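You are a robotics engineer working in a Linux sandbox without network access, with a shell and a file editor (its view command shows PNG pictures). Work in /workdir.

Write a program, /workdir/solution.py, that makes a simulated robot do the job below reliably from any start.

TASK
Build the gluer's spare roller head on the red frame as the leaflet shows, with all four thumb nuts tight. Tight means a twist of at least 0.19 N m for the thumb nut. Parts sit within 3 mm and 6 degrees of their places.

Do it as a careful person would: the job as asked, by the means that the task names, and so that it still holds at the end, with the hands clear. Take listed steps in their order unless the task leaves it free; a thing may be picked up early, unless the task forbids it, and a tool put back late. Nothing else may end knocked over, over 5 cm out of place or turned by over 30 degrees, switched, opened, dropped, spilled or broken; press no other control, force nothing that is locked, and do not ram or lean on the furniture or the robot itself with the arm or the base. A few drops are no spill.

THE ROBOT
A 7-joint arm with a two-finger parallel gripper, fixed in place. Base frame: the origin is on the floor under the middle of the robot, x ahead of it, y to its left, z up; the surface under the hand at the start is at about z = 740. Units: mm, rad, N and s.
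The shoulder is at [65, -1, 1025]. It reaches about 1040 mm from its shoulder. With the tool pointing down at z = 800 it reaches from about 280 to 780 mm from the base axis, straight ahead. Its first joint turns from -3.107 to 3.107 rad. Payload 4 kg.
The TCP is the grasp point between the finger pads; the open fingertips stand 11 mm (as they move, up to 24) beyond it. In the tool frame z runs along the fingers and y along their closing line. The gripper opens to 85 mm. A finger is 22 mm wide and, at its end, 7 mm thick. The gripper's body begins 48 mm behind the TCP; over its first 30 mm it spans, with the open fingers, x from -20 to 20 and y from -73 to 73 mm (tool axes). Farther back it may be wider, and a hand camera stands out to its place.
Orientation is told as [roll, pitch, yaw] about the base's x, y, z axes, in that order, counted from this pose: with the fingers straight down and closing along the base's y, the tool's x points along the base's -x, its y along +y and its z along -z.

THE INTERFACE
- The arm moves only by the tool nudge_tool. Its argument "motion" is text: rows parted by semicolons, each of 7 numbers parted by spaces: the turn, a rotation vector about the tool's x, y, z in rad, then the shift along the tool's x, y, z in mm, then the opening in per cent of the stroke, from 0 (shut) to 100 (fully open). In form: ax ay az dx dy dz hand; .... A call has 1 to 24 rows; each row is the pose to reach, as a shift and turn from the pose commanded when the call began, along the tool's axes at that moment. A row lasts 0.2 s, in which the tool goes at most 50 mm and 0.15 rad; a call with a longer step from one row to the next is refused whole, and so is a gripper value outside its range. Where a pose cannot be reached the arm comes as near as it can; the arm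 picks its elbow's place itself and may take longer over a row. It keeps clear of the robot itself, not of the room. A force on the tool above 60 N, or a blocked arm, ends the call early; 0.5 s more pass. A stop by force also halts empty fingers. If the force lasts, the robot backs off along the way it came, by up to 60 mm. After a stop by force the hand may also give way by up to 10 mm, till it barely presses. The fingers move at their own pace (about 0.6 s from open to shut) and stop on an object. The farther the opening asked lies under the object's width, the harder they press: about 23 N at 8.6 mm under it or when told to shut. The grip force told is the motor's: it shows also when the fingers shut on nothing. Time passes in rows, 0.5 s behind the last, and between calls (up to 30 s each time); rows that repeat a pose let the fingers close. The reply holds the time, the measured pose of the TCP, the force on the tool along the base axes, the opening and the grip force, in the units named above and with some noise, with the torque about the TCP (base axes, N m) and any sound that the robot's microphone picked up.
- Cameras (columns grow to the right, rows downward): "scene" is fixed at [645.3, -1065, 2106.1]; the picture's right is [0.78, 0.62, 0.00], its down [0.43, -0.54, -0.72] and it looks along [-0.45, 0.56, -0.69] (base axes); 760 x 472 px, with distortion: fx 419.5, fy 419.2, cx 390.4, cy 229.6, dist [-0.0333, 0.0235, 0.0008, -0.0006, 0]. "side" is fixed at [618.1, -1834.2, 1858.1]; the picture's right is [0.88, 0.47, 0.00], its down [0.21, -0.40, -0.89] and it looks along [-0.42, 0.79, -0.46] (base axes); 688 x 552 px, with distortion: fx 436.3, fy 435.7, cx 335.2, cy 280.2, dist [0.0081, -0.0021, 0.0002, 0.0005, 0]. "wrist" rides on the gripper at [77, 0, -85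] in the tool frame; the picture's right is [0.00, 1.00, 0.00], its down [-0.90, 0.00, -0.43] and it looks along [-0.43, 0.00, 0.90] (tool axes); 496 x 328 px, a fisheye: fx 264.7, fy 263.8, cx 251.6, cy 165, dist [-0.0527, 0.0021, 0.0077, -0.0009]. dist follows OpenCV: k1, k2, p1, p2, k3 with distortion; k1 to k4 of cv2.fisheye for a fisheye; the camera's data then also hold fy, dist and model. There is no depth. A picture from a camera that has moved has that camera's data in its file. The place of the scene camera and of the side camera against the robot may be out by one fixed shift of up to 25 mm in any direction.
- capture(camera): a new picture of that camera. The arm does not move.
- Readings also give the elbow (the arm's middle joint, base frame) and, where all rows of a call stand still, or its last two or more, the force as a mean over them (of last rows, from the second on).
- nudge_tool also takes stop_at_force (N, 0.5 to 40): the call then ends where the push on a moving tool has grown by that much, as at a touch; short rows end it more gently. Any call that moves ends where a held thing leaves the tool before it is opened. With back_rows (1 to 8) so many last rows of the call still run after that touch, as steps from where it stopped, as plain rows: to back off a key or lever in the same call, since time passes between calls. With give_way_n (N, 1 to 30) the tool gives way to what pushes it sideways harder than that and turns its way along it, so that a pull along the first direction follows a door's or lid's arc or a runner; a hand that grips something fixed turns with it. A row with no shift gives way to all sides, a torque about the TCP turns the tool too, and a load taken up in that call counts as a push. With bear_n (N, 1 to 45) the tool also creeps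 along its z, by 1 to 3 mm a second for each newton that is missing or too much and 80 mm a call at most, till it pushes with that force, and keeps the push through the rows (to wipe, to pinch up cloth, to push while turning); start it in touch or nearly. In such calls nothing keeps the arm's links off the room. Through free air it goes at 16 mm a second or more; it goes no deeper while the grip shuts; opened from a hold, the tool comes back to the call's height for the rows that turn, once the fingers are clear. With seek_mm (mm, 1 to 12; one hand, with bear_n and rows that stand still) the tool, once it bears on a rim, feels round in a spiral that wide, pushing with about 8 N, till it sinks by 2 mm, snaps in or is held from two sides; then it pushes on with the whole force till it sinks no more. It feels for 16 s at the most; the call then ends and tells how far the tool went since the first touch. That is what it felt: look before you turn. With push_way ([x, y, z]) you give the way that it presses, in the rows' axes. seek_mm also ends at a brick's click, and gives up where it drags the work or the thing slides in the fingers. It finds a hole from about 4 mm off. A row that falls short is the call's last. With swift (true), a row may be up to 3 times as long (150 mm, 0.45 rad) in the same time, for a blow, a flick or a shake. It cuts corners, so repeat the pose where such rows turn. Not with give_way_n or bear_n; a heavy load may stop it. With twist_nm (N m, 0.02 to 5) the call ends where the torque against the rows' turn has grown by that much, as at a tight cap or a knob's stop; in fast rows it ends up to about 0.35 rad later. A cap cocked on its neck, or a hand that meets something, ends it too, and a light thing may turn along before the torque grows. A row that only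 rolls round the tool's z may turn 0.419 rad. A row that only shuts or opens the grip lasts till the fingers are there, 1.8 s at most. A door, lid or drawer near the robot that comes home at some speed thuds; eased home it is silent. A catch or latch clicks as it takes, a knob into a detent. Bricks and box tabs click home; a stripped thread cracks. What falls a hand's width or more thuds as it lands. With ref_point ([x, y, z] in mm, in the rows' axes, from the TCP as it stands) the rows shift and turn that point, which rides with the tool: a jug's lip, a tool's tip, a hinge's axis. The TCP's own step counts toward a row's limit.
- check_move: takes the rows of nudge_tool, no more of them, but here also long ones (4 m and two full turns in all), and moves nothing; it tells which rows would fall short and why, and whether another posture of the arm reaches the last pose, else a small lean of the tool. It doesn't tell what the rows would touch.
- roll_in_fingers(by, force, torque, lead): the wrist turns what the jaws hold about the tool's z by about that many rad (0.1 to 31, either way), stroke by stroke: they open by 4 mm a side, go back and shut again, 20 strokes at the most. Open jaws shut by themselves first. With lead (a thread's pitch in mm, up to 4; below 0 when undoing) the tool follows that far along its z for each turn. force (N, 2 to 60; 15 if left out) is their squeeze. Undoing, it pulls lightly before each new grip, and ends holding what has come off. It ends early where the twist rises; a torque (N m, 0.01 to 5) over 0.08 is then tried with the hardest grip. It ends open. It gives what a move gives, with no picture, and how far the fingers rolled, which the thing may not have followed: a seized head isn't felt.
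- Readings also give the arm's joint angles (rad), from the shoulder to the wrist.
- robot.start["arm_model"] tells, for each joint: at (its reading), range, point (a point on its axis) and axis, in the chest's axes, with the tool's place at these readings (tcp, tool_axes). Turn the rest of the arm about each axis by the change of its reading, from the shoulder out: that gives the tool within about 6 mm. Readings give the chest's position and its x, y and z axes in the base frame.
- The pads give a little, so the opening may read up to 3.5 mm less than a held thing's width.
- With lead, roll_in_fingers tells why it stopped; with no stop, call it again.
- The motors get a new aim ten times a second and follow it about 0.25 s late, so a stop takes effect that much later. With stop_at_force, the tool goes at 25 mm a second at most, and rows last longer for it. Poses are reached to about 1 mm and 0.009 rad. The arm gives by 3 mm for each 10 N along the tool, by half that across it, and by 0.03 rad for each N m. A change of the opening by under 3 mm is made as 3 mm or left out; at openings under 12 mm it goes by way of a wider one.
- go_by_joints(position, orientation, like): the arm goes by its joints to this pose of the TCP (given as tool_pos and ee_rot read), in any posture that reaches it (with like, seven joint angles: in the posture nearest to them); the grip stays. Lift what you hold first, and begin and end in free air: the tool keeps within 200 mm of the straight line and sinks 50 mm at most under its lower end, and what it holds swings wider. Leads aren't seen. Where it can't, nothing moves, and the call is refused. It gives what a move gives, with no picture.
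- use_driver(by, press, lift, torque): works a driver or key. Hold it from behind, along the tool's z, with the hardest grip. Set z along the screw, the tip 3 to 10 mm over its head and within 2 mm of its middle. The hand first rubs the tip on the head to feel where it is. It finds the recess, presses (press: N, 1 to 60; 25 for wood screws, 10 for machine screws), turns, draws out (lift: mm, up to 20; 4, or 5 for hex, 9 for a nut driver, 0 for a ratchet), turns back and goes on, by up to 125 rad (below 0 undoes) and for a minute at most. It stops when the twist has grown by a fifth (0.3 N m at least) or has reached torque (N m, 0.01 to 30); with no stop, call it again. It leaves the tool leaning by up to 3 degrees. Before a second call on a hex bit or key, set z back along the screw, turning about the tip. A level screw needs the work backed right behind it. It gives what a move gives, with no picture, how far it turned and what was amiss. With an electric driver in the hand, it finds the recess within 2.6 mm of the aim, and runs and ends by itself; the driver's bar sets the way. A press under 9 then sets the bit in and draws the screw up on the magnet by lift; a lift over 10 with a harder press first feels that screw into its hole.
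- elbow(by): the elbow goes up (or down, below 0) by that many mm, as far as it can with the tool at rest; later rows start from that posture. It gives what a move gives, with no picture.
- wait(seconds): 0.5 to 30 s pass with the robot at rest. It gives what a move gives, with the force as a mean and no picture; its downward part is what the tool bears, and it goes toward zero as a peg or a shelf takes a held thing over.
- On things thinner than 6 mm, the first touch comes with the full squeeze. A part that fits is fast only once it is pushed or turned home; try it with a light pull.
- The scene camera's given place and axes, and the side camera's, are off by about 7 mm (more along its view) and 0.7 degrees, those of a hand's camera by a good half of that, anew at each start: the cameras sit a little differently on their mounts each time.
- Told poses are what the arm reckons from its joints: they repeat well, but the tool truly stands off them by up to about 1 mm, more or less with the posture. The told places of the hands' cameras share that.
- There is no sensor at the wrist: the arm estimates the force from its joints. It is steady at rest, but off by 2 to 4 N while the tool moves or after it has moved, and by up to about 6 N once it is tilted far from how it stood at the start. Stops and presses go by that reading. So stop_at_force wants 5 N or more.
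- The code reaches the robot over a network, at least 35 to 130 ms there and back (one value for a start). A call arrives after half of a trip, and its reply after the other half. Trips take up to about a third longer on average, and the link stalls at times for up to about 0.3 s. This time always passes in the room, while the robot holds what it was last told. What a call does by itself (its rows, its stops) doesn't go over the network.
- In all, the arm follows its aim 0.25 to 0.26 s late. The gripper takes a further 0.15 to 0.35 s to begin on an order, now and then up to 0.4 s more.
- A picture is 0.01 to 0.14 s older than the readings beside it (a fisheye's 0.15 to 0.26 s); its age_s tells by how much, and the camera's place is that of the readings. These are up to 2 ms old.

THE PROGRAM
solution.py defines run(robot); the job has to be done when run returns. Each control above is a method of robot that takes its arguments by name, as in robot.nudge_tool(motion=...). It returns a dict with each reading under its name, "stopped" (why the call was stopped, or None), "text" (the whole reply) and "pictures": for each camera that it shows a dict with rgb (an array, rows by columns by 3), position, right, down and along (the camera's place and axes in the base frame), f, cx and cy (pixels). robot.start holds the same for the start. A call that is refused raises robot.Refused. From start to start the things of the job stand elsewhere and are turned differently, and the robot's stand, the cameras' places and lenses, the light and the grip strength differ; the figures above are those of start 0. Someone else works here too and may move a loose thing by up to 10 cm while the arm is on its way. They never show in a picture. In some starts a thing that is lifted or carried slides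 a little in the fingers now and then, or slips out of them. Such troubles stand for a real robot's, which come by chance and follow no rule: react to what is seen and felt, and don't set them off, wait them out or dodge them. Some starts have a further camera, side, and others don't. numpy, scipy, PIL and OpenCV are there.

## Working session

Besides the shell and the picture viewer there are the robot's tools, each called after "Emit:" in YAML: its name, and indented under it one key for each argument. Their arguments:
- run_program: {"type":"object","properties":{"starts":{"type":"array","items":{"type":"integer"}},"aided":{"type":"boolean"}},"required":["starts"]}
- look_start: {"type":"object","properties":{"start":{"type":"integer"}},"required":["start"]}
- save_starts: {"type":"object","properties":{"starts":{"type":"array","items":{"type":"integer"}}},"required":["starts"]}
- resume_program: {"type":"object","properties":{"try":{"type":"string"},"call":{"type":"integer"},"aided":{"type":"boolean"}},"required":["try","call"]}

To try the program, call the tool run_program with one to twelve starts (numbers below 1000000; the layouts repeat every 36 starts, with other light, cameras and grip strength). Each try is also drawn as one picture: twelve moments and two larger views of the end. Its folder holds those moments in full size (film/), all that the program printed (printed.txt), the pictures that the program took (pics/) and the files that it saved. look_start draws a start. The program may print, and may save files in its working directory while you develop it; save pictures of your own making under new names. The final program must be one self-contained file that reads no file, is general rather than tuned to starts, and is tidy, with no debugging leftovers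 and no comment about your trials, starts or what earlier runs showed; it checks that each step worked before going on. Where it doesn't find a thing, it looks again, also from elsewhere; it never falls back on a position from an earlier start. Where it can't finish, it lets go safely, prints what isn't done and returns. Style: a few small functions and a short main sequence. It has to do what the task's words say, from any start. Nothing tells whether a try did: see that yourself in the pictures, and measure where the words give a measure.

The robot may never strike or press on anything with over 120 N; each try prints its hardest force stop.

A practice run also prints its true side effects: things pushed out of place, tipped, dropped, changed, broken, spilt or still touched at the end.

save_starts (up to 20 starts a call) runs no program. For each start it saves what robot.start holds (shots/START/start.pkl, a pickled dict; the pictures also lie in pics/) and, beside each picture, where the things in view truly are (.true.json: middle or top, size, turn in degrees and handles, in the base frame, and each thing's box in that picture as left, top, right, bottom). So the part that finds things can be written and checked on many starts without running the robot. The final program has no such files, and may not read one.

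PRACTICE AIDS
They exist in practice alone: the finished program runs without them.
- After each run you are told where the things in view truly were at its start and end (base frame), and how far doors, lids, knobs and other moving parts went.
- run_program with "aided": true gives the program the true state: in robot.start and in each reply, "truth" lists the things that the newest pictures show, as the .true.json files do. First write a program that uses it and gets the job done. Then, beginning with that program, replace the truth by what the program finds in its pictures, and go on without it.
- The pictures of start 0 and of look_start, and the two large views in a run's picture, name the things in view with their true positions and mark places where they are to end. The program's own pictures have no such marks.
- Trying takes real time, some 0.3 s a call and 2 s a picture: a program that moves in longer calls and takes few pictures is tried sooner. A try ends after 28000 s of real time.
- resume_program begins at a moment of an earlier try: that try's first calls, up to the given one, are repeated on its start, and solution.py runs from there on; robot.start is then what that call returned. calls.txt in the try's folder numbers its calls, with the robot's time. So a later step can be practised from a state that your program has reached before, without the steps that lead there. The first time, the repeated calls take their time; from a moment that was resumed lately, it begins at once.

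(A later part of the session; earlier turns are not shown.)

```bash
cd /workdir && cat src/4_arm.py src/5_look.py
```

```text
# ---------------------------------------------------------------- the arm

UPPER_ARM, FOREARM, HAND = 420.8, 314.4, 309.5
LONGEST, SHORTEST = 729, 255  # from the shoulder to the wrist
DOWN = pose(turn=Y * np.pi)
OPEN = 85


def posture(tools):
    """For tool poses, with the elbow up: the wrist's distance from the shoulder, its bend and its roll."""
    across, along = tools[..., :3, 1], tools[..., :3, 2]
    wrist = tools[..., :3, 3] - HAND * along - SHOULDER
    length, level = norm(wrist, axis=-1), norm(wrist[..., :2], axis=-1)
    corner = np.arccos(((length ** 2 + FOREARM ** 2 - UPPER_ARM ** 2) / (2 * length * FOREARM)).clip(-1, 1))
    pitch = (np.arctan2(wrist[..., 2], level) - corner)[..., None]
    outward = wrist * (1, 1, 0) / level[..., None]
    hinge = np.cross(np.cos(pitch) * outward + np.sin(pitch) * Z, along)
    bend = (hinge * np.cross(Z, outward)).sum(-1)
    return length, bend, np.arctan2((np.cross(hinge, across) * along).sum(-1), -(hinge * across).sum(-1))


def strain(tools):
    """How awkward tool poses are for the arm: infinite where it cannot take them."""
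    length, bend, roll = posture(tools)
    lean = np.arccos((-tools[..., 2, 2]).clip(-1, 1))
    possible = (length < LONGEST) & (length > SHORTEST) & (bend > 0.06) & (abs(roll) < 2.92) & (lean < 1.25)
    return np.where(possible, lean ** 2 + 0.03 * abs(roll) + (length - 705).clip(0) / 100 + (0.3 - bend).clip(0), np.inf)


def bearings(tool):
    """A tool pose as the wrist's azimuth and radius, the TCP's height, two leans and a twist."""
    wrist = tool[:3, 3] - HAND * tool[:3, 2] - SHOULDER
    azimuth = np.arctan2(wrist[1], wrist[0])
    tool = pose(turn=-Z * azimuth) @ tool
    axis = np.cross(-Z, tool[:3, 2])
    lean = axis / (norm(axis) + 1e-12) * angle(-Z, tool[:3, 2])
    level, roll = pose(turn=-lean) @ tool, posture(pose(turn=Z * azimuth) @ tool)[2]
    twist = roll + wrap(np.arctan2(level[1, 0], level[0, 0]) - roll)
    return np.array([azimuth, norm(wrist[:2]), tool[2, 3], *lean[:2], twist])


def orientation(azimuth, lean, twist):
    return pose(turn=Z * azimuth) @ pose(turn=(*lean, 0)) @ pose(turn=Z * (twist + np.pi)) @ DOWN


def tool_at(azimuth, radius, height, *turns):
    """The tool pose for such bearings, drawn in as far as the arm's reach requires."""
    tool = orientation(azimuth, turns[:2], turns[2])
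    rise = height - HAND * tool[2, 2] - SHOULDER[2]
    radius = min(radius, np.sqrt((LONGEST + 1) ** 2 - rise ** 2))
    return put_at(tool, SHOULDER + (radius * np.cos(azimuth), radius * np.sin(azimuth), rise) + HAND * tool[:3, 2])


def between(a, b, share):
    step = inv(a) @ b
    return a @ pose(step[:3, 3] * share, turn_of(step) * share)


def paced(way, speed):
    """Poses one row apart along way(0..1), starting and ending gently."""
    steps = [inv(way(t)) @ way(t + 0.1) for t in np.arange(10) / 10]
    rows = 10 * max(max(norm(step[:3, 3]) / speed, norm(turn_of(step)) / 0.13) for step in steps)
    ramp = np.minimum(np.arange(1, np.ceil(rows) + 4), 3)
    pace = np.minimum(ramp, ramp[::-1]) if rows > 1 else np.ones(1)
    return [way(t) for t in np.cumsum(pace) / pace.sum()]


class Arm:
    def __init__(self, robot):
        self.robot, self.opening = robot, OPEN
        self.mount, self.gains = np.eye(4), None
        self.read(robot.start)

    def read(self, reply):
        self.reply, self.width = reply, min(max(reply['gripper_width'], 0), OPEN)
        self.tool = pose(reply['tool_pos'], Rotation.from_euler('xyz', reply['ee_rot']).as_rotvec()) @ DOWN
        return reply

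    def call(self, control, **arguments):
        try:
            return self.read(getattr(self.robot, control)(**arguments))
        except self.robot.Refused as refusal:
            raise Trouble(f'the robot refused a move ({refusal})') from None

    def follow(self, tools, **options):
        """Runs through the poses; tells whether it did so without being stopped."""
        for first in range(0, len(tools), 24):
            steps = inv(self.tool) @ np.array(tools[first:first + 24])
            rows = (np.r_[turn_of(step), step[:3, 3], self.opening / OPEN * 100] for step in steps)
            motion = '; '.join(' '.join(f'{value:.4f}' for value in row) for row in rows)
            if self.call('nudge_tool', motion=motion, **options)['stopped']:
                return False
        return True

    def glide(self, goal, speed=20, **options):
        """Goes straight to a pose, at `speed` mm a row."""
        start = self.tool
        return self.follow(paced(lambda share: between(start, goal, share), speed), **options)

    def feel(self, goal, speed, force=7):
        """Goes straight to a pose unless something stops it; tells how far it fell short."""
        left = norm((self.tool - goal)[:3, 3])
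        while not self.glide(goal, speed, stop_at_force=force):
            before, left = left, norm((self.tool - goal)[:3, 3])
            if left < 1.5 or left > before - 2:
                break
            self.glide(between(self.tool, goal, -3 / left))
        return norm((self.tool - goal)[:3, 3])

    def settle(self, goal, tolerance=0.25):
        for _ in range(4):
            miss = inv(self.tool) @ goal
            if norm(miss[:3, 3]) < tolerance and norm(turn_of(miss)) < tolerance / 60:
                break
            self.glide(goal)

    def grip(self, opening):
        self.opening = min(opening, OPEN)
        self.follow([self.tool] * 4)

    def travel(self, goal, relief, opening=OPEN, load=None):
        """Goes up, across and down to a pose, clear of the relief; `load` is what it carries."""
        body = np.vstack([gripper(round(self.width)).skin[::5], gripper(round(opening)).skin[::5] if load is None else load])
        for _ in range(3 if load is None else 1):
            a, b = bearings(self.tool), bearings(goal)
            b[0] = a[0] + wrap(b[0] - a[0])
            up, over = a.copy(), b.copy()
            for _ in range(2):
                level = max(step[2] + 20 - relief.gap(apply(tool_at(*step), body)) for step in np.linspace(up, over, 30))
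                up[2], over[2] = max(up[2], level), max(over[2], level)
            rise, cross, sink = (paced(lambda share: tool_at(*(p + share * (q - p))), 40)
                                 for p, q in ((a, up), (up, over), (over, b)))
            if up[2] == a[2] or self.follow(rise):
                self.opening = opening if load is None else self.opening
                if self.follow(cross + sink) and norm((self.tool - goal)[:3, 3]) < 15:
                    return self.settle(goal, 1.5)
            if DEBUG: DEBUG('travel', self.reply['text'])
        raise Trouble('the arm did not get where it should')

    def photograph(self):
        self.follow([self.tool])
        picture = self.robot.capture(camera='wrist')['pictures']['wrist']
        if self.gains is None:
            self.gains = white_balance(picture)
        return View(picture, self.width, self.gains, self.mount)


class Relief:
    """The height of the bench and the things on it, each grown sideways by a margin."""

    def __init__(self, bench, margin, but=None):
        self.corner = bench.corner
        heights = cv2.resize(np.float32(bench.ground), (EXTENT, EXTENT), interpolation=cv2.INTER_NEAREST)
        for shape, T in bench.things(but):
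            skin = apply(T, shape.skin)
            np.maximum.at(heights, self.cells(skin), np.float32(skin[:, 2]))
        if margin < 0:
            self.heights = cv2.erode(cv2.dilate(heights, disc(1)), disc(1 - margin))
        else:
            self.heights = cv2.dilate(heights, disc(margin) if margin < 6 else np.ones((2 * margin,) * 2, np.uint8))

    def cells(self, points):
        return tuple((points[:, 1::-1] - self.corner[::-1]).astype(int).clip(0, EXTENT - 1).T)

    def gap(self, points):
        """How far the points stay above it."""
        return (points[:, 2] - self.heights[self.cells(points)]).min()


# ---------------------------------------------------------------- looking

def vantages(bench, target, distance, slant, count, but=None, taken=()):
    """Tool poses from which the camera sees a point from different sides, about `slant` off the vertical."""
    relief, others = Relief(bench, 15), bench.things(but, target)
    azimuth = np.arctan2(*(target - SHOULDER)[1::-1])
    leans = [(0, 0)] + [(r * np.cos(a), r * np.sin(a)) for r in (0.22, 0.45, 0.7, 0.95) for a in around(8)]
    sight = apply(CAMERA, (0, -0.1, 1)) - CAMERA[:3, 3]
    options = list(product(leans, np.linspace(-2.6, 2.6, 9), (1, 1.25, 1.6)))
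    tools = np.array([pose(target) @ orientation(azimuth, lean, twist) @ pose(-CAMERA[:3, 3] - sight * distance * more)
                      for lean, twist, more in options])
    lines = tools[:, :3, :3] @ sight / norm(sight)
    costs = 0.4 * strain(tools) + abs(np.arccos(-lines[:, 2]) - slant) + [more for _, _, more in options]
    costs[posture(tools)[0] > LONGEST - 8] = np.inf
    chosen, used = [], [(target - view.eye) / norm(target - view.eye) for view in taken]
    while len(chosen) < count:
        apart = np.arccos((lines @ np.reshape(used, (-1, 3)).T).clip(-1, 1)).min(1, initial=0.75)
        best = np.argmin(costs - 1.6 * apart)
        if costs[best] == np.inf:
            break
        costs[best], eye = np.inf, apply(tools[best], CAMERA[:3, 3])
        spot = target + lattice((-8, 8), (-8, 8), (4,))
        if (relief.gap(apply(tools[best], gripper(OPEN).skin)) > 12
                and not any(shape.hides(apply(inv(T), eye), apply(inv(T), spot)).sum() > 1 for shape, T in others)):
            chosen.append(tools[best])
            used.append(lines[best])
    return chosen


def look_at(arm, bench, target, distance, slant, count, but=None, taken=()):
    tools, views, relief = vantages(bench, target, distance, slant, count, but, taken), [], Relief(bench, 25)
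    while tools:
        nearest = np.argmin([abs(bearings(tool)[5] - bearings(arm.tool)[5]) for tool in tools])
        arm.travel(tools.pop(nearest), relief)
        views.append(arm.photograph())
    return views


def overview(arm, azimuth):
    """A picture from high over the bench."""
    bench = Bench(arm.tool[:3, 3])
    bench.ground += 230
    arm.travel(tool_at(azimuth, 330, 1075, 0, -0.45, 0), Relief(bench, 1))
    return arm.photograph()


def spot_frame(bench, views):
    """The frame's pose where the views show the most red, or None."""
    red = cv2.GaussianBlur(bench.overhead(views, FRAME.colours, TABLE + 15, ()), (0, 0), 45 / CELL)
    if red.max() < 0.5:
        return None
    place = bench.cells.reshape(-1, 3)[red.argmax()] + Z * TABLE
    span = np.arange(-14, 15) * 3
    poses = search(FRAME, views, [pose(place, Z * yaw) for yaw in around(72)], lattice(span, span, (0,)), keep=4)
    best = best_of(FRAME, [fit(FRAME.shape, T, views, LEVEL, reaches=(6, 5, 4, 3)) for T in poses], views)
    return standing(best.pose) if best.fill > 0.7 else None


def tour(arm, bench, spread=0.7):
    """Views of the boards, aimed this share of the way from their middles to their corners."""
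    boards = sorted(bench.boards, key=lambda corners: norm(corners.mean(0) - arm.tool[:3, 3]))
    targets = [spread * corner + (1 - spread) * corners.mean(0) for corners in boards for corner in corners]
    return [view for target in targets for view in look_at(arm, bench, target, 290, 0.1, 1)]


def look_at_frame(arm, bench):
    return look_at(arm, bench, bench.frame[:3, 3] + Z * 60, 260, 0.3, 4)


def survey(arm):
    """Finds the frame, calibrates the camera on it, charts the bench and finds the parts."""
    start = bearings(arm.tool)[0]
    for azimuth in sorted((0.5, -0.5, 1.5, -1.5, 2.4, -2.4), key=lambda a: abs(a - 0.4 * start)):
        views = [overview(arm, azimuth)]
        frame = spot_frame(Bench(views[0].eye), views)
        if frame is not None:
            break
    else:
        raise Trouble('the red frame is not to be seen')
    bench = Bench(frame[:3, 3])
    bench.frame = frame
    azimuth = np.arctan2(*(frame[:3, 3] - SHOULDER)[1::-1])
    views += [overview(arm, azimuth + side) for side in (0.6, -0.6)]
    bench.chart(views)
    close = look_at_frame(arm, bench)
    bench.frame, arm.mount = calibrate(frame, views + close)
    bench.frame = best_of(FRAME, [bench.frame, bench.frame @ pose(turn=Z * np.pi)], close).pose
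    views += close + tour(arm, bench)
    bench.frame, arm.mount = calibrate(bench.frame, views)
    bench.chart(views)
    bench.discover(views)
    return bench


def look_again(arm, bench, kind, place):
    """Brings the list of loose parts up to date: about a place, and farther afield while one of this kind is missing."""
    def complete(views, *levels):
        bench.forget(views)
        for level in levels:
            bench.discover(views, level)
        if DEBUG: DEBUG('again', bench, views)
        return not bench.missing(kind)
    views = look_at(arm, bench, np.r_[place[:2], BOARD], 280, 0.35, 3)
    if not complete(views, BOARD):
        close = look_at_frame(arm, bench) + look_at(arm, bench, bench.frame[:3, 3] + Z * 130, 220, 0.7, 4)
        bench.follow_frame(close)
        views += close + tour(arm, bench)
        if not complete(views, BOARD) and not complete(close, *range(753, 900, 28)):
            complete(views + tour(arm, bench, 1.2), BOARD)
```

```bash
cd /workdir && cat src/6_plan.py
```

```text
# ---------------------------------------------------------------- choosing grasps

APPROACH = 25  # the last stretch to a grasp runs along the fingers


@dataclass(eq=False)
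class Grasp:
    tool: np.ndarray  # in the part's axes
    pinch: Pinch
    cost: float


@dataclass(eq=False)
class Hold:
    """The gripper on a part, somewhere on the bench."""
    grasp: Grasp
    pose: np.ndarray
    opening: float  # with which the fingers come and go
    cost: float

    @property
    def tool(self):
        return self.pose @ self.grasp.tool


@lru_cache
def grasps(kind):
    found, skin = [], kind.shape.skin[::1 + len(kind.shape.skin) // 2000]
    swings = np.radians(np.arange(-50, 51, 10)) if kind.large else wrap(around(24))
    for pinch in kind.pinches:
        square = pose(pinch.middle, Z * np.pi / 2 * (1 - pinch.axis)) @ DOWN
        for flip, swing, depth, shift in product((0, np.pi), swings if pinch.sense > 0 else (0,), pinch.depths, (0, 5, -5)):
            tool = square @ pose(turn=Z * flip) @ pose(turn=Y * swing) @ pose((shift, 0, depth - fingertip(pinch.width)))
            if not gripper(round(pinch.width + 3 * pinch.sense)).contains(apply(inv(tool), skin), 0.5).any():
                cost = pinch.cost + 0.15 * pinch.depths.index(depth) + 0.06 * abs(shift) + 0.3 * abs(np.sin(2 * swing))
                found.append(Grasp(tool, pinch, cost))
    return found


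@lru_cache
def aliases(kind):
    """The turns that leave a part looking the same."""
    middle, axes = pose(kind.shape.middle), np.eye(3)
    spins = [axes[0] * 0] if kind.round_about is None else around(24)[:, None] * axes[kind.round_about]
    halves = [axes[0] * 0] + [np.pi * axes[axis] for axis in kind.same_turned]
    return [middle @ pose(turn=spin) @ pose(turn=half) @ inv(middle) for spin, half in product(spins, halves)]


@lru_cache
def sweep(width, opening):
    """Points of the gripper as it comes in open and then shuts."""
    shut, wide = (np.vstack([skin[skin[:, 2] > -20], skin[::7]])
                  for skin in (gripper(round(w)).skin for w in (width, opening)))
    return np.vstack([shut, wide, wide[::3] - Z * APPROACH / 2, wide[::3] - Z * APPROACH])


class Stance:
    """A part at one place, and how the gripper can get at it there; `poses` are its variants with their costs."""

    def __init__(self, kind, poses, reliefs, plays=(14, 7), ceiling=TABLE + 60):
        self.grasps, self.reliefs, self.plays, self.holds = grasps(kind), reliefs, plays, {}
        self.poses = np.array([T @ alias for (T, _), alias in product(poses, aliases(kind))])
        self.tools = self.poses @ np.array([grasp.tool for grasp in self.grasps])[:, None]
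        self.costs = strain(self.tools) + np.repeat([cost for _, cost in poses], len(aliases(kind)))
        lifted = np.array([pose(Z * (ceiling - apply(T, kind.shape.edges)[:, 2].min())) for T in self.poses]) @ self.tools
        self.costs[np.isinf(strain(lifted) + strain(self.tools @ pose(-Z * APPROACH)))] = np.inf

    def hold(self, index):
        """The easiest hold with one of the grasps."""
        if index not in self.holds:
            grasp, costs = self.grasps[index], self.costs[index]
            best = Hold(grasp, None, OPEN, np.inf)
            for option, play in product(np.argsort(costs), self.plays):
                if costs[option] >= best.cost:
                    break
                opening, tool = min(grasp.pinch.width + play * grasp.pinch.sense, OPEN), self.tools[index, option]
                points = sweep(grasp.pinch.width, opening)
                if all(self.reliefs[0].gap(apply(tool, some)) > 1 for some in (points[::97], points)):
                    tight = sum(np.clip(3 - relief.gap(apply(tool, points)), 0, 4) for relief in self.reliefs[1:])
                    cost = costs[option] + 0.2 * self.plays.index(play) + 0.06 * tight
                    best = min(best, Hold(grasp, self.poses[option], opening, cost), key=lambda hold: hold.cost)
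            self.holds[index] = best
        return self.holds[index]


def transfer(start, end, limit=np.inf):
    """The cost and the two holds of the easiest way to carry a part from one stance to another."""
    bounds = start.costs.min(1) + end.costs.min(1) + [grasp.cost for grasp in start.grasps]
    best = (limit, None, None)
    for index in np.argsort(bounds):
        if bounds[index] >= best[0]:
            break
        if end.hold(index).cost < best[0]:
            cost = start.grasps[index].cost + start.hold(index).cost + end.hold(index).cost
            best = min(best, (cost, start.hold(index), end.hold(index)), key=lambda way: way[0])
    return best


def seated(kind, frame, seat, reliefs):
    """The stance at a seat, or as little above it as lets the gripper in."""
    rises = [THREAD] if kind is NUT else np.arange(0, kind.slide + 1, 2)
    stance = Stance(kind, [(frame @ pose(seat + Z * rise), 0.1 * rise) for rise in rises], reliefs, (8, 3.5), TABLE + STUD_TOP + 8)
    if kind is NUT:
        stance.costs[stance.tools[..., 2, 2] > -0.999] = np.inf
    return stance


def lying(part, reliefs, failed):
    """The stance where a part lies. The light comb may be pinched askew: it swings true as the fingers shut."""
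    kind, flange = part.kind, pose(part.kind.pinches[0].middle)

    def askew(axis, degrees):
        return [(part.pose @ flange @ pose(turn=axis * turn) @ inv(flange), 5 * abs(turn)) for turn in np.radians(degrees)]
    stance = Stance(kind, askew(X, range(-20, 21, 5) if kind is COMB else [0]), reliefs)
    if kind is COMB and not transfer(stance, stance)[1]:
        stance = Stance(kind, askew(Z, range(-70, 71, 5)), reliefs, (70,))
        stance.costs[[grasp.pinch is not kind.pinches[0] for grasp in stance.grasps]] = np.inf
    for tool in failed:
        apart = norm((stance.tools - tool)[..., :3, 3], axis=-1) / 6 + norm(np.cross(stance.tools[..., :3, 1], tool[:3, 1]), axis=-1) * 2
        stance.costs += np.exp(-apart)
    return stance


def resting(bench, part, tilt, away=0):
    """Poses for putting a part down on level, bare places, upright or on its side, at least `away` from where it is."""
    shape, room, poses = part.kind.shape, 0, []
    for level in (TABLE, BOARD):
        free = cv2.medianBlur(np.uint8(bench.bare), 5) * (bench.ground == level) * (1 - bench.footprint(bench.things(part), 6))
        room += CELL * cv2.distanceTransform(free, cv2.DIST_L2, 5)
    distance = norm(bench.cells - part.middle * (1, 1, 0), axis=2)
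    effort = abs(norm(bench.cells[..., :2] - SHOULDER[:2], axis=2) - 540) / 8 + distance / 40
    for yaw in around(1 if part.kind.round_about == 2 and not tilt else 24 if part.kind.large else 12):
        T = pose(turn=Z * yaw) @ pose(turn=Y * tilt) @ pose(-shape.middle)
        edges = apply(T, shape.edges)
        clear = cv2.erode(room, filled(np.zeros((73, 73)), [cv2.convexHull(np.float32(edges[:, :2] / CELL + 36))]))
        score = np.where((clear > 6) & (distance >= away), clear.clip(0, 45) - effort, -np.inf)
        for _ in range(3):
            cell = np.unravel_index(score.argmax(), score.shape)
            if score[cell] > -np.inf:
                poses.append((pose(bench.cells[cell] + Z * (bench.ground[cell] - edges[:, 2].min())) @ T, (45 - score[cell]) / 100))
                score[norm(bench.cells - bench.cells[cell], axis=2) < 80] = -np.inf
    return poses


def plan(bench, part, seat=None):
    """Two holds for carrying a part, and whether that takes it to its seat or only to a handier pose."""
    kind, reliefs = part.kind, [Relief(bench, margin, part) for margin in (0, 2, 4)]
    start = lying(part, reliefs, bench.failed)
    end = seat and seated(kind, bench.frame, seat, reliefs)
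    cost, *holds = transfer(start, end) if seat else (np.inf, None, None)
    best = (cost - 2, *holds, True)
    away = 0 if seat else 150
    upright = resting(bench, part, 0, away) if best[0] > 0 else []
    for T, cost in upright:
        stop = Stance(kind, [(T, cost)], reliefs)
        best = detour(best, start, stop, transfer(stop, end or stop)[0])
    if best[1] is None and upright and not kind.large:
        righted = Stance(kind, upright, reliefs)
        for T, cost in resting(bench, part, np.pi / 2, away):
            stop = Stance(kind, [(T, cost)], reliefs)
            best = detour(best, start, stop, transfer(stop, righted)[0])
    return best[1] and best[1:]


def detour(best, start, stop, onward):
    """The better of a plan and the way by a stop, from which it costs so much onward."""
    if onward < best[0]:
        cost, *holds = transfer(start, stop, best[0] - onward)
        if holds[0]:
            return (cost + onward, *holds, False)
    return best
```

```bash
cd /workdir && cat src/7_work.py
```

```text
# ---------------------------------------------------------------- handling the parts

STEADY = np.array([2, 0.8, 0.02, 1e-4, 1e-4, 1e-4])  # how sure a held part's pose is, in the tool's axes
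SLID = np.array([5, 0.8, 5, 0.01, 0.3, 0.003])
PROBES = ((0.9, 0), (-0.9, 0), (1.8, 0), (-1.8, 0), (0, 0.8), (0, -0.8),
          (1, 0.8), (-1, 0.8), (-1, -0.8), (1, -0.8), (0, 1.6), (0, -1.6), (2.7, 0), (-2.7, 0))
TWIST = 0.3  # N m, with a margin over the 0.19 that counts as tight


class Grip:
    """A part in the fingers, from taking it to letting it go."""

    def __init__(self, arm, bench, part, hold):
        self.arm, self.bench, self.part, self.pinch = arm, bench, part, hold.grasp.pinch
        self.name, self.held = part.kind.name, inv(hold.grasp.tool)  # the part's pose in the tool's axes
        self.in_sight = True

    def holds(self):
        width = self.pinch.width
        if self.pinch.sense < 0:  # spread fingers bend, so their opening tells nothing
            return self.arm.opening > width and self.in_sight
        return self.arm.opening == 0 and width - min(4, width / 2) < self.arm.width < width + 3.5

    def check(self):
        if not self.holds():
            self.bench.parts.remove(self.part)
            raise Trouble(f'the {self.name} is not in the fingers')

    def take(self, hold):
        arm = self.arm
        arm.travel(hold.tool @ pose(-Z * APPROACH), Relief(self.bench, 25), hold.opening)
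        arm.settle(hold.tool @ pose(-Z * APPROACH), 0.5)
        short = arm.feel(hold.tool, 3)
        if short < 4:
            arm.settle(hold.tool @ pose(-Z * (short + 0.5) * (short > 1.5)), 0.5)
            miss = inv(arm.tool) @ hold.tool
            self.held = pose(miss[:3, 3] * (1, 0, 1), turn_of(miss) * Y) @ self.held
            arm.grip(0 if self.pinch.sense > 0 else self.pinch.width + 6)
        if DEBUG: DEBUG('grip', short, arm.width, arm.reply['gripper_force'])
        if not self.holds():
            self.bench.failed.append(hold.tool)
            self.let_go(hold)
            raise Trouble(f'the fingers got no grip on the {self.name}')
        stuck = arm.feel(pose(Z * 30) @ arm.tool, 6, 18) > 15
        self.check()
        if stuck:
            self.let_go(hold)
            raise Trouble(f'the {self.name} is stuck')

    def let_go(self, hold):
        self.part.pose = self.arm.tool @ self.held if self.holds() else self.part.pose
        self.arm.grip(hold.opening)
        self.arm.feel(self.arm.tool @ pose(-Z * APPROACH), 8, 15)

    def carry(self, tool):
        try:
            self.arm.travel(tool, Relief(self.bench, 25, self.part), load=apply(self.held, self.part.kind.shape.edges))
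        finally:
            self.part.pose = self.arm.tool @ self.held
            self.check()

    def look(self):
        """Takes a picture and finds in it how the part sits in the fingers."""
        view, kind = self.arm.photograph(), self.part.kind
        pads = view.tool @ pose(Z * (fingertip(self.pinch.width) - 5))
        poses = [pads @ pose(turn=Y * swing) @ inv(pads) @ view.tool @ self.held for swing in np.arange(-8, 9) * 0.08]
        shifts = lattice(np.arange(-14, 15), (0,), np.arange(-3, 13)) * 1.5 @ view.tool[:3, :3].T
        steady = judge(kind, fit(kind.shape, view.tool @ self.held, [view], STEADY, axes=view.tool), [view])
        slid = best_of(kind, [fit(kind.shape, T, [view], SLID, axes=view.tool)
                              for T in [steady.pose, *search(kind, [view], poses, shifts)]], [view])
        apart = norm(apply(slid.pose, kind.shape.edges) - apply(steady.pose, kind.shape.edges), axis=1).max()
        best = slid if slid.worth > steady.worth + (0.06 if apart > 3 else 0.15) * steady.length else steady
        self.part.pose, self.in_sight = best.pose, best.edges > 0.35
        if DEBUG: DEBUG('hand', self.part, view, self.held, steady, slid)
        self.check()
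        self.held = inv(view.tool) @ self.part.pose
        return view

    def headroom(self, T, allowed):
        """How far above a pose the part has to stay, for the gripper to clear the things around it."""
        tool = T @ inv(self.held)
        rise = -Relief(self.bench, -1, self.part).gap(apply(tool, sweep(self.pinch.width, self.pinch.width)))
        if DEBUG: DEBUG('headroom', rise) if rise > 0 else None
        if strain(tool) == np.inf or rise > allowed:
            raise Trouble(f'the {self.name} has shifted too far in the fingers')
        return max(rise, 0)

    def put_down(self, hold):
        self.carry(pose(Z * 25) @ hold.tool)
        self.look()
        self.arm.feel(pose(Z * self.headroom(hold.pose, 5)) @ hold.pose @ inv(self.held), 2, 6)
        self.let_go(hold)

    def put_back(self, hold):
        """Sets the part down where it was taken or, failing that, where it is."""
        try:
            self.carry(pose(Z * 40) @ hold.tool)
        finally:
            if self.holds():
                self.arm.feel(pose(Z * (hold.tool - self.arm.tool)[2, 3]) @ self.arm.tool, 2, 6)
                self.let_go(hold)

    def insert(self, hold, seat):
        """Brings the part over its guides, aims it by sight and lowers it."""
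        arm, bench, kind = self.arm, self.bench, self.part.kind
        place = inv(bench.frame) @ hold.pose
        rise = apply(place, kind.shape.middle)[2] - kind.shape.middle[2] - seat[2]
        high, low = STUD_TOP + 6 - apply(place, kind.shape.edges)[:, 2].min(), max(kind.entry + 4 - seat[2] - rise, 3)

        def tool(height):
            return bench.frame @ pose(Z * height) @ place @ inv(self.held)
        self.carry(tool(high))
        try:
            for height in (high, low, low):
                arm.feel(tool(height), 10, 10)
                for _ in range(3):
                    arm.settle(tool(height), 0.4)
                    if not bench.follow_frame([self.look()]):
                        raise Trouble('the frame is not where it was')
                    lowest = self.headroom(bench.frame @ place, max(kind.slide - rise, 2))
                    if height > low or norm((arm.tool - tool(height))[:3, 3]) < 2:
                        break
                arm.settle(tool(height))
                if height == low and self.lower(tool(lowest)):
                    return
            raise Trouble(f'the {self.name} does not go into its place')
        except Trouble:
            if self.holds() and arm.feel(pose(Z * (tool(high) - arm.tool)[2, 3]) @ arm.tool, 5, 15) > 8:
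                self.let_go(hold)
            raise

    def lower(self, goal):
        """Lowers the part, slowly where its guides take it and at the end, and feels for the way where it catches."""
        arm = self.arm
        for _ in range(3):
            inside = (arm.tool - goal)[2, 3] - 10
            for level, speed in [(inside, 1), (4, 4)] * int(inside > 6) + [(0, 1)]:
                if arm.feel(pose(Z * level) @ goal, speed, 6) > 2:
                    break
            if DEBUG: DEBUG('lowered', (arm.tool - goal)[2, 3], self.part.pose[2, 3] - (goal @ self.held)[2, 3])
            self.check()
            if (arm.tool - goal)[2, 3] < 3:
                return True
            aim = self.way_in(goal)
            if aim is None:
                arm.settle(pose(Z * (arm.tool - goal)[2, 3]) @ goal)
                return (arm.tool - goal)[2, 3] < 5
            goal = aim
        return False

    def way_in(self, goal):
        """Tries a little to each side of where the part has caught: the goal shifted to where it sinks, or None."""
        arm, across = self.arm, goal[:3, 1] * (1, 1, 0)
        for sideways, inward in PROBES:
            aim, caught = pose(sideways * np.cross(across, Z) + inward * across) @ goal, (arm.tool - goal)[2, 3]
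            arm.glide(pose(Z * 3.5) @ arm.tool)
            arm.settle(pose(Z * (caught + 1.5)) @ aim)
            arm.feel(pose(Z * (caught - 4.5)) @ aim, 0.7, 7 + 2 * self.pinch.sense)
            if DEBUG: DEBUG('probe', sideways, inward, caught, (arm.tool - goal)[2, 3], arm.reply['wrist_force'])
            self.check()
            if (arm.tool - goal)[2, 3] < caught - 2.5:
                return aim
        return None


def roll(arm, by, **options):
    """Rolls the nut in the fingers until something ends that; tells how far, and what ended it."""
    turned = 0
    while turned < abs(by):
        reply = arm.call('roll_in_fingers', by=31 * np.sign(by), lead=np.sign(by), force=15, **options)
        turned += max(abs(reply['fingers rolled']), 5)
        if DEBUG: DEBUG('roll', reply['text'].split('fingers rolled')[-1], arm.tool[2, 3], reply['joint angles'][6])
        if reply['stopped']:
            break
    return turned, reply['stopped'] or ''


def tighten(arm, bench, seat):
    """Screws down the nut that sits on a stud between the fingers; one that binds early or never is undone again."""
    arm.grip(NUT.pinches[0].width + 10)
    yaw = np.arctan2(arm.tool[1, 1], arm.tool[0, 1]) - np.pi / 2
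    arm.settle(pose(apply(bench.frame, seat + Z * (THREAD + 6 + fingertip(24))), Z * yaw) @ DOWN)
    turned, end = roll(arm, 70, torque=TWIST)
    if turned > 28 and 'torque asked for' in end:
        return True
    roll(arm, -55)
    return False


def seat_error(bench, part, seat):
    """How far a part stands from a seat and how far it is turned from it."""
    kind, T = part.kind, bench.frame @ pose(seat)
    turns = (turn_of(inv(T @ alias) @ part.pose) * (np.arange(3) != kind.round_about) for alias in aliases(kind))
    return part.middle - apply(T, kind.shape.middle), min(map(norm, turns))


def is_seated(bench, part, seat):
    shift, turn = seat_error(bench, part, seat)
    if DEBUG: DEBUG('check', bench, part, shift, turn)
    return norm(shift[:2]) < 2.4 and -4 < shift[2] < 2.4 and turn < 0.09


def find_at_seat(bench, part, seat, views):
    """Finds the pose of a part that should be at a seat; tells whether the views show it."""
    kind, others, T = part.kind, bench.things(part), bench.frame @ pose(seat)
    fits = [fit(kind.shape, guess, views, FREE, others, (6, 4, 3, 2, 1.5, 1.5)) for guess in (T, pose(Z * 5) @ T, part.pose)]
    best = level_if_likely(kind, best_of(kind, fits, views, others), views, others)
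    part.pose = best.pose
    if DEBUG: DEBUG('found', part, best, views)
    return best.edges > 0.3


def inspect(arm, bench, part):
    """Finds a loose part's pose from close by."""
    views, before = [], Part(part.kind, part.pose)
    for least in (0.5, 0.38):
        views += look_at(arm, bench, part.middle, 230 if part.kind.large else 175, 0.5, 3, part, views)
        merit = bench.pinpoint(part, views) if views else 0
        if DEBUG: DEBUG('inspect', part, merit, views)
        if merit > least:
            return
        if merit < 0.2:
            break
    bench.parts.remove(part)
    bench.mistaken.append(before)
    part.pose = before.pose
    raise Trouble(f'the {part.kind.name} is not where it was')


def square_up(bench, part, seat):
    """A part that has caught in its guides is taken as it went in: square to the frame."""
    shift, turn = seat_error(bench, part, seat)
    if norm(shift[:2]) < 4 and turn < 0.15:
        part.pose = bench.frame @ pose(seat + Z * shift[2])


def deliver(arm, bench, part, start, end, seat):
    """Carries a part to a seat or, without one, to another place on the bench; tells whether it is seated."""
    grip = Grip(arm, bench, part, start)
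    try:
        grip.take(start)
        if not seat:
            return grip.put_down(end)
        grip.insert(end, seat)
    except Trouble:
        if grip.holds():
            grip.put_back(start)
        raise
    if part.kind is NUT:
        part.pose = arm.tool @ grip.held
        tight, end.opening = tighten(arm, bench, seat), NUT.pinches[0].width + 10
        grip.let_go(end)
        return tight
    grip.let_go(end)
    views = look_at(arm, bench, apply(bench.frame, seat + part.kind.shape.middle), 200, 0.4, 2, part)
    return bench.follow_frame(views) and find_at_seat(bench, part, seat, views) and is_seated(bench, part, seat)


def move(arm, bench, part, seat=None):
    """One go at a loose part: builds it in, or puts it down where it is easier to take or out of the way."""
    inspect(arm, bench, part)
    if not (seat and part.kind is not NUT and is_seated(bench, part, seat)):
        if seat:
            square_up(bench, part, seat)
        way = plan(bench, part, seat)
        if not way:
            return False
        start, end, final = way
        if DEBUG: DEBUG('plan', part, start, end, final)
        if not deliver(arm, bench, part, start, end, final and seat):
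            return True
    part.pose, part.seat = bench.frame @ pose(seat), seat
    if DEBUG: DEBUG('built', bench)
    return True


def gap_between(one, other):
    a, b = (apply(part.pose, part.kind.shape.edges[::5]) for part in (one, other))
    return norm(a[:, None] - b, axis=2).min()


def build_in(arm, bench, kind, seat):
    """Keeps at one seat until a part sits in it."""
    spot, trouble = bench.frame[:3, 3], f'no {kind.name} is to be seen'
    for _ in range(12):
        loose = [part for part in bench.parts if part.seat is None]
        ours = sorted((part for part in loose if part.kind is kind), key=lambda part: norm(part.middle - apply(bench.frame, seat)))
        if not ours:
            look_again(arm, bench, kind, spot)
            if bench.missing(kind) == len(kind.seats) - kind.seats.index(seat):
                break
            continue
        try:
            for part in ours:
                if move(arm, bench, part, seat):
                    break
            else:
                trouble = f'there is no way to take hold of the {kind.name}'
                gaps = {other: gap_between(ours[0], other) for other in loose if other is not ours[0]}
                if not any(move(arm, bench, other) for other in sorted(gaps, key=gaps.get) if gaps[other] < 45):
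                    break
        except Trouble as error:
            if DEBUG: DEBUG('TROUBLE', str(error))
            trouble, spot = error, part.middle
            look_again(arm, bench, kind, spot)
        if any(part.seat == seat and part.kind is kind for part in bench.parts):
            return
    raise Trouble(trouble)


# ---------------------------------------------------------------- the frame

REACH = 688  # from the shoulder, for a tool that points straight down


def farthest(frame, seats):
    return norm((apply(frame, seats) - SHOULDER)[:, :2], axis=1).max()


def slide_frame(arm, bench, goal, height, yaw, width):
    """Pinches one of the frame's towers at this height, slides the frame to a pose and finds it anew."""
    grips = [pose(place, Z * (yaw + half)) @ DOWN for place in towers(height + fingertip(width)) for half in (0, np.pi)]
    grip = min(grips, key=lambda grip: strain(pose(Z * 45) @ bench.frame @ grip) + strain(goal @ grip))
    arm.travel(pose(Z * 45) @ bench.frame @ grip, Relief(bench, 25), width + 12)
    if arm.feel(bench.frame @ grip, 4) < 3:
        arm.grip(0)
        if abs(arm.width - width) < 3:
            arm.glide(goal @ grip, 4, stop_at_force=40)
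            if DEBUG: DEBUG('slid', arm.reply['wrist_force'], arm.reply['stopped'], arm.width)
            bench.shift_frame(standing(arm.tool @ inv(grip)))
        arm.grip(width + 12)
    arm.feel(pose(Z * 45) @ arm.tool, 8, 15)
    if not bench.follow_frame(look_at_frame(arm, bench)):
        raise Trouble('the frame is not where it should be')
    if DEBUG: DEBUG('frame now', (bench.frame - goal)[:3, 3], np.degrees(turn_of(inv(goal) @ bench.frame)[2]), farthest(bench.frame, NUT.seats))


def nearer(bench, seats):
    """A pose for the frame that has the seats within reach, and free mat on the way there."""
    taken = (bench.ground > TABLE) + 3.0 * bench.footprint(bench.loose(), 6) + 0.3 * (bench.area == 0)

    def effort(goal):
        corners = np.vstack([apply(T, lattice((-117, 117), (-82, 82), (0,))) for T in (bench.frame, goal)])
        swept = filled(taken, [cv2.convexHull(np.float32((corners[:, :2] - bench.corner) / CELL - 0.5))])
        return norm((goal - bench.frame)[:3, 3]) + (swept * taken).sum()
    goals = [pose(shift) @ bench.frame for shift in lattice(*[np.arange(-150, 151, 6)] * 2, (0,))]
    return min((goal for goal in goals if 10 < REACH - farthest(goal, seats) < 22), key=effort)


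def bring_within_reach(arm, bench, seats):
    """Slides the frame nearer if the seats are too far off; tells whether it did."""
    for tries in range(3):
        if farthest(bench.frame, seats) < REACH:
            return tries > 0
        bench.bare |= bench.footprint(bench.things()[:1], 6) > 0
        slide_frame(arm, bench, nearer(bench, seats), 122, 0, 70)
    return True


def put_frame_back(arm, bench, home):
    for _ in range(3):
        away = inv(home) @ bench.frame
        if norm(away[:3, 3]) < 30 and norm(turn_of(away)) < 0.3:
            return
        slide_frame(arm, bench, home, 144.5, np.pi / 2, 18)
    raise Trouble('the frame is not back in its place')


def look_over(arm, bench):
    """A last look at the parts that are still in plain sight."""
    views = look_at_frame(arm, bench)
    bench.follow_frame(views)
    for part in [part for part in bench.parts if part.kind in (COMB, PLATE, BAR, NUT)]:
        others = bench.things(part)
        seen = judge(part.kind, fit(part.kind.shape, part.pose, views, (0.2, 0.2, 0.2, 1e-4, 1e-4, 1e-4), others), views, others)
        if DEBUG: DEBUG('last', part.kind.name, seen.edges, seen.length, (seen.pose - part.pose)[:3, 3])
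        if seen.length > 200 and seen.edges < 0.2:
            raise Trouble(f'the {part.kind.name} is no longer in its place')


def run(robot):
    arm, steps, home = Arm(robot), [(kind, seat) for kind in LEAFLET for seat in kind.seats], None
    try:
        bench = survey(arm)
        if DEBUG: DEBUG('state', bench)
        while steps:
            frame = bench.frame
            if steps[0][0] in (TROUGH, SHORT) and bring_within_reach(arm, bench, TROUGH.seats if steps[0][0] is TROUGH else NUT.seats):
                home = frame if home is None else home
            build_in(arm, bench, *steps[0])
            del steps[0]
        if home is not None:
            put_frame_back(arm, bench, home)
        look_over(arm, bench)
        print('The roller head is built and its four nuts are tight.')
    except Trouble as trouble:
        print(f'Stopped: {trouble}. Not built in:', ', '.join(kind.name for kind, _ in steps) or 'nothing')
```

```bash
cd /workdir && cat dev/harness.py dev/build.sh dev/lib.py dev/v.py dev/mkres.py dev/stat.py; nproc; df -h /workdir | tail -1; ls runs | tail -30
```

```text
# ======== development harness
import resource as _rs, pickle as _pk, time as _tm
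_LOG = dict(pics=[], notes=[])
_photo = Arm.photograph
def _photograph(self):
    v = _photo(self)
    p = {k: v.lens[k] for k in v.lens if k not in ('rgb',)}
    p['png'] = cv2.imencode('.png', v.lens['rgb'])[1]; p['width'] = self.width; p['time'] = self.reply['time']
    p['tool'] = self.tool.copy(); v.index = len(_LOG['pics']); _LOG['pics'].append(p); _LOG['mount'] = self.mount; _LOG['gains'] = self.gains
    return v
Arm.photograph = _photograph
def note(*a):
    _LOG['notes'].append((len(_LOG['pics']),) + a)
def say(*a):
    with open('log.txt', 'a') as f: print('p%d' % len(_LOG['pics']), *a, file=f)
def _d(A, B, k=None):
    D = inv(A) @ B; m = k.shape.middle if k else np.zeros(3)
    return np.round(np.r_[apply(D, m) - m, np.degrees(turn_of(D))], 1)
def _desc(h):
    g = h.grasp.tool
    return f"w{h.grasp.pinch.width:.0f} o{h.opening:.0f} lean{np.degrees(angle(h.tool[:3,2],-Z)):.0f} c{h.cost:.1f}"
def DEBUG(tag, *a):
    if tag == 'discover': return
    if tag == 'inspect':
        p, m, V = a; note(tag, p.kind.name, p.pose.copy(), [v.index for v in V])
        return say('==', p.kind.name, np.round(p.middle), 'tilt %.0f merit %.2f' % (np.degrees(angle(p.pose[:3, 2], Z)), m), 't', _LOG['pics'][-1]['time'])
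    if tag == 'plan':
        p, s, e, final = a
        return say(tag, _desc(s), '>', _desc(e), 'at', np.round(e.pose[:3, 3]), 'tip', np.round(apply(s.grasp.tool, (0, 0, fingertip(s.grasp.pinch.width)))), final)
    if tag == 'ready':
        p, v = a; return note(tag, p.kind.name, p.pose.copy(), [v.index])
    if tag == 'hand':
        p, v, held, st, sl = a; note(tag, p.kind.name, p.pose.copy(), [v.index]); note('held', v.index, held.copy())
        c = apply(held, p.kind.shape.middle)
        def d(s):
            D = inv(v.tool) @ s.pose @ inv(held); return str(np.round(np.r_[apply(D, c) - c, np.degrees(turn_of(D))], 1)) + ' e%.2f' % s.edges
        return say(tag, d(st), *(['SLID', d(sl)] if p.pose is sl.pose else []))
    if tag == 'frame':
        b, s, V = a; note(tag, 'frame', s.pose.copy(), [v.index for v in V])
        return say(tag, _d(b.frame, s.pose)[[0, 1, 2, 5]], 'e%.2f l%.0f' % (s.edges, s.length))
    if tag == 'found':
        p, s, V = a; note('check', p.kind.name, p.pose.copy(), [v.index for v in V]); _LOG['seen'] = s; return
    if tag == 'check':
        b, p, shift, tilt = a; s = _LOG.pop('seen', None)
        if norm(shift) > 30: return
        return say(tag, 'shift %.1f tilt %.1f' % (norm(shift), np.degrees(tilt)), np.round(shift @ b.frame[:3, :3], 1), 'e%.2f l%.0f' % ((s.edges, s.length) if s else (1, 0)))
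    if tag == 'built':
        note('state', state(a[0])); return save()
    if tag in ('state', 'again'):
        note('state', state(a[0])); note('maps', a[0].corner, np.uint8(a[0].ground - 740), a[0].bare, a[0].area, a[0].boards, [v.index for v in a[1]] if len(a) > 1 else None)
        return say(tag, 'missing', [k.name for k in LEAFLET if a[0].missing(k)], _rs.getrusage(0).ru_maxrss // 1024, 'MB', round(_tm.process_time()), 'cpu')
    if tag == 'TROUBLE': print('p%d' % len(_LOG['pics']), a[0][:60])
    say(tag, *[np.round(x, 2) if isinstance(x, (float, np.ndarray)) else ' / '.join(l for l in x.split('\n') if not l.startswith(('time', 'ee_rot', 'joint', 'elbow', 'chest'))) if isinstance(x, str) else x for x in a])
def save():
    _pk.dump(_LOG, open('log.pkl', 'wb'))
def state(bench):
    return bench.frame.copy(), [(p.kind.name, p.pose.copy(), p.seat) for p in bench.parts]
np.set_printoptions(suppress=True, linewidth=200)
_run = run
def run(robot):
    try: _run(robot)
    finally: save(); say('end', _rs.getrusage(0).ru_maxrss // 1024, 'MB', round(_tm.process_time()), 'cpu')
#!/bin/bash
cd /workdir; cat src/[1-9]*.py dev/harness.py dev/$1.py > solution.py; python -m py_compile solution.py
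import os
os.environ['OMP_NUM_THREADS']=os.environ['OPENBLAS_NUM_THREADS']='1'
import glob,pickle,time,os,sys
sys.path.insert(0,'/workdir/dev')
for f in sorted(glob.glob('/workdir/src/[1-9]*.py')): exec(compile(open(f).read(),f,'exec'))
from show import sheet
def draw(v,things,sc=1.,box=None,others=()):
    im=np.ascontiguousarray(v.lens['rgb'][:,:,::-1]); x0=y0=0
    U=[v.visible(s,T,others)[1] for s,T in things]
    if box:
        c=v.project(apply(things[0][1],things[0][0].middle)); x0,y0=np.clip(c-box,0,[496-2*box,328-2*box]).astype(int); im=im[y0:y0+2*box,x0:x0+2*box]
    im=cv2.resize(im,None,fx=sc,fy=sc,interpolation=cv2.INTER_CUBIC)
    for uv in U:
        for q in ((uv-[x0,y0]+.5)*sc-.5): cv2.circle(im,tuple(int(x) for x in q*8),5 if sc<2 else 7,(255,255,0),-1,cv2.LINE_AA,3)
    return im
def survey_views(s,mount=np.eye(4)):
    A=pickle.load(open(f'/workdir/runs/007_start{s}/views.pkl','rb')); g=white_balance(A[0])
    return A,[View(p,p['width'],g,mount) for p in A[:13]]
STARTS=(0,1,3,4,5,11,12,14,15,16,17,19)
KINDS={k.name:k for k in LEAFLET}
class Log:
    def __init__(s,run):
        s.d=pickle.load(open(glob.glob(f'/workdir/runs/{run}/log.pkl')[0],'rb')); s.notes=s.d['notes']; s.c={}
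    def view(s,i):
        if i not in s.c:
            p=dict(s.d['pics'][i]); p['rgb']=cv2.imdecode(p['png'],1); s.c[i]=View(p,p['width'],s.d['gains'],s.d['mount']); s.c[i].index=i
        return s.c[i]
    def bench(s,st):
        B=Bench(st[0][:3,3]); B.frame=st[0]; B.parts=[Part(KINDS[n],T,seat) for n,T,seat in st[1]]; return B
# v.py RUN scale cols idx...  : draws the noted poses on the given pictures
from lib import *
L=Log(sys.argv[1]); sc=float(sys.argv[2]); S=[]
for a in sys.argv[4:]:
    i=int(a.rstrip('cr')); v=L.view(i); th={}
    for n in L.notes:
        if len(n)==5 and i in n[4]: th[n[2]]=((KINDS.get(n[2]) or FRAME).shape,n[3])
    th=list(th.values())
    if 'r' in a: im=cv2.resize(v.lens['rgb'][:,:,::-1],None,fx=sc,fy=sc,interpolation=cv2.INTER_CUBIC)
    elif 'c' in a: im=draw(v,th,sc*2.4,68,th[:1] if len(th)>1 else ())
    else: im=draw(v,th[:1],sc)
    S.append(cv2.putText(np.ascontiguousarray(im),str(i),(4,14),0,.5,(255,255,255),1))
cv2.imwrite('pics/a.png',sheet(S,int(sys.argv[3])))
# mkres.py RUN PIC [extra.py] : writes dev/rs.py, which restores the state noted at picture count PIC; prints the call to resume at
from t11 import *
import base64,zlib
run,pic=sys.argv[1],int(sys.argv[2]); L=Log(run)
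st=[n for n in L.notes if n[1]=='state' and n[0]<=pic][-1]; m=[n for n in L.notes if n[1]=='maps' and n[0]<=pic][-1]
home=[n for n in L.notes if n[1]=='state'][0][2][0]
blob=base64.b64encode(zlib.compress(pickle.dumps((st[2],m[2:7],L.d['mount'],L.d['gains'],home)))).decode()
open('dev/rs.py','w').write(f'''
import base64 as _b64, zlib as _zl
def survey(arm):
    st, m, arm.mount, arm.gains, home = _pk.loads(_zl.decompress(_b64.b64decode("{blob}")))
    K = {{k.name: k for k in LEAFLET}}; B = Bench(m[0] + EXTENT // 2); B.frame = st[0]
    B.parts = [Part(K[n], T, seat) for n, T, seat in st[1]]
    B.ground, B.bare, B.area, B.boards = m[1] + 740., m[2], m[3], m[4]; B.home = home
    return B
'''+(open(f'dev/{sys.argv[3]}.py').read() if len(sys.argv)>3 else ''))
caps=[l.split()[0] for l in open(f'runs/{run}/calls.txt') if 'capture' in l]
print('state of picture',st[0],'call',caps[st[0]-1])
import sys,glob,re,numpy as np,collections
H=collections.defaultdict(list); LW=collections.defaultdict(list); C=collections.defaultdict(list); SK=collections.defaultdict(list)
def nums(s): return [float(x) for x in re.findall(r'-?\d+\.?\d*',s)]
for f in sorted(sum((glob.glob(f'/workdir/runs/{a}_*/log.txt') for a in sys.argv[1:]),[])):
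    st=f.split('start')[1].split('/')[0]
    for l in open(f):
        w=l.split()
        if w[1]=='==': kind=l.split('== ')[1].split(' [')[0]
        if w[1]=='plan': pin=w[2]; first=True; firstlow=True
        if w[1]=='hand' and first: first=False; H[kind,pin].append(nums(l.split('[')[1].split(']')[0])+[float(l.split(' e')[1].split()[0]),'SLID' in l])
        if w[1]=='lowered' and firstlow: firstlow=False; LW[kind].append(f'{float(w[3])-float(w[2]):.0f}' if float(w[2])>2.5 else '.')
        if w[1]=='seek': SK[kind].append(st+':'+','.join('%.1f'%x for x in nums(l.split('[')[1].split(']')[0])))
        if w[1]=='check': C[kind].append(nums(l.split('[')[1].split(']')[0])+[float(w[5]),float(l.split(' e')[1].split()[0])])
np.set_printoptions(precision=1,suppress=True,linewidth=200,floatmode='fixed')
for k,v in H.items(): v=np.array(v); print(f'{k[0][:12]:12} {k[1]:4} n{len(v):2}',np.median(v[:,:6],0),'sd',v[:,:6].std(0),f'e{v[:,6].mean():.2f} min{v[:,6].min():.2f} slid{v[:,7].sum():.0f}')
for k,v in LW.items(): print(f'{k[:12]:12}',' '.join(v),'|',' '.join(SK[k][:8]))
for k,v in C.items(): v=np.array(v); print(f'{k[:12]:12} n{len(v):2}',np.median(v[:,:4],0),'max',abs(v[:,:4]).max(0),f'emin{v[:,4].min():.2f}')
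2
/dev/vda        252G  3.4G   78G   5% /
018_start12
018_start13
018_start14
018_start15
018_start16
018_start19
018_start3
018_start4
018_start8
019_start0
019_start1
019_start11
019_start12
019_start14
019_start15
019_start16
019_start3
019_start4
019_start8
020_start15
021_start10
021_start13
021_start17
021_start18
021_start19
021_start2
021_start5
021_start6
021_start7
021_start9
```

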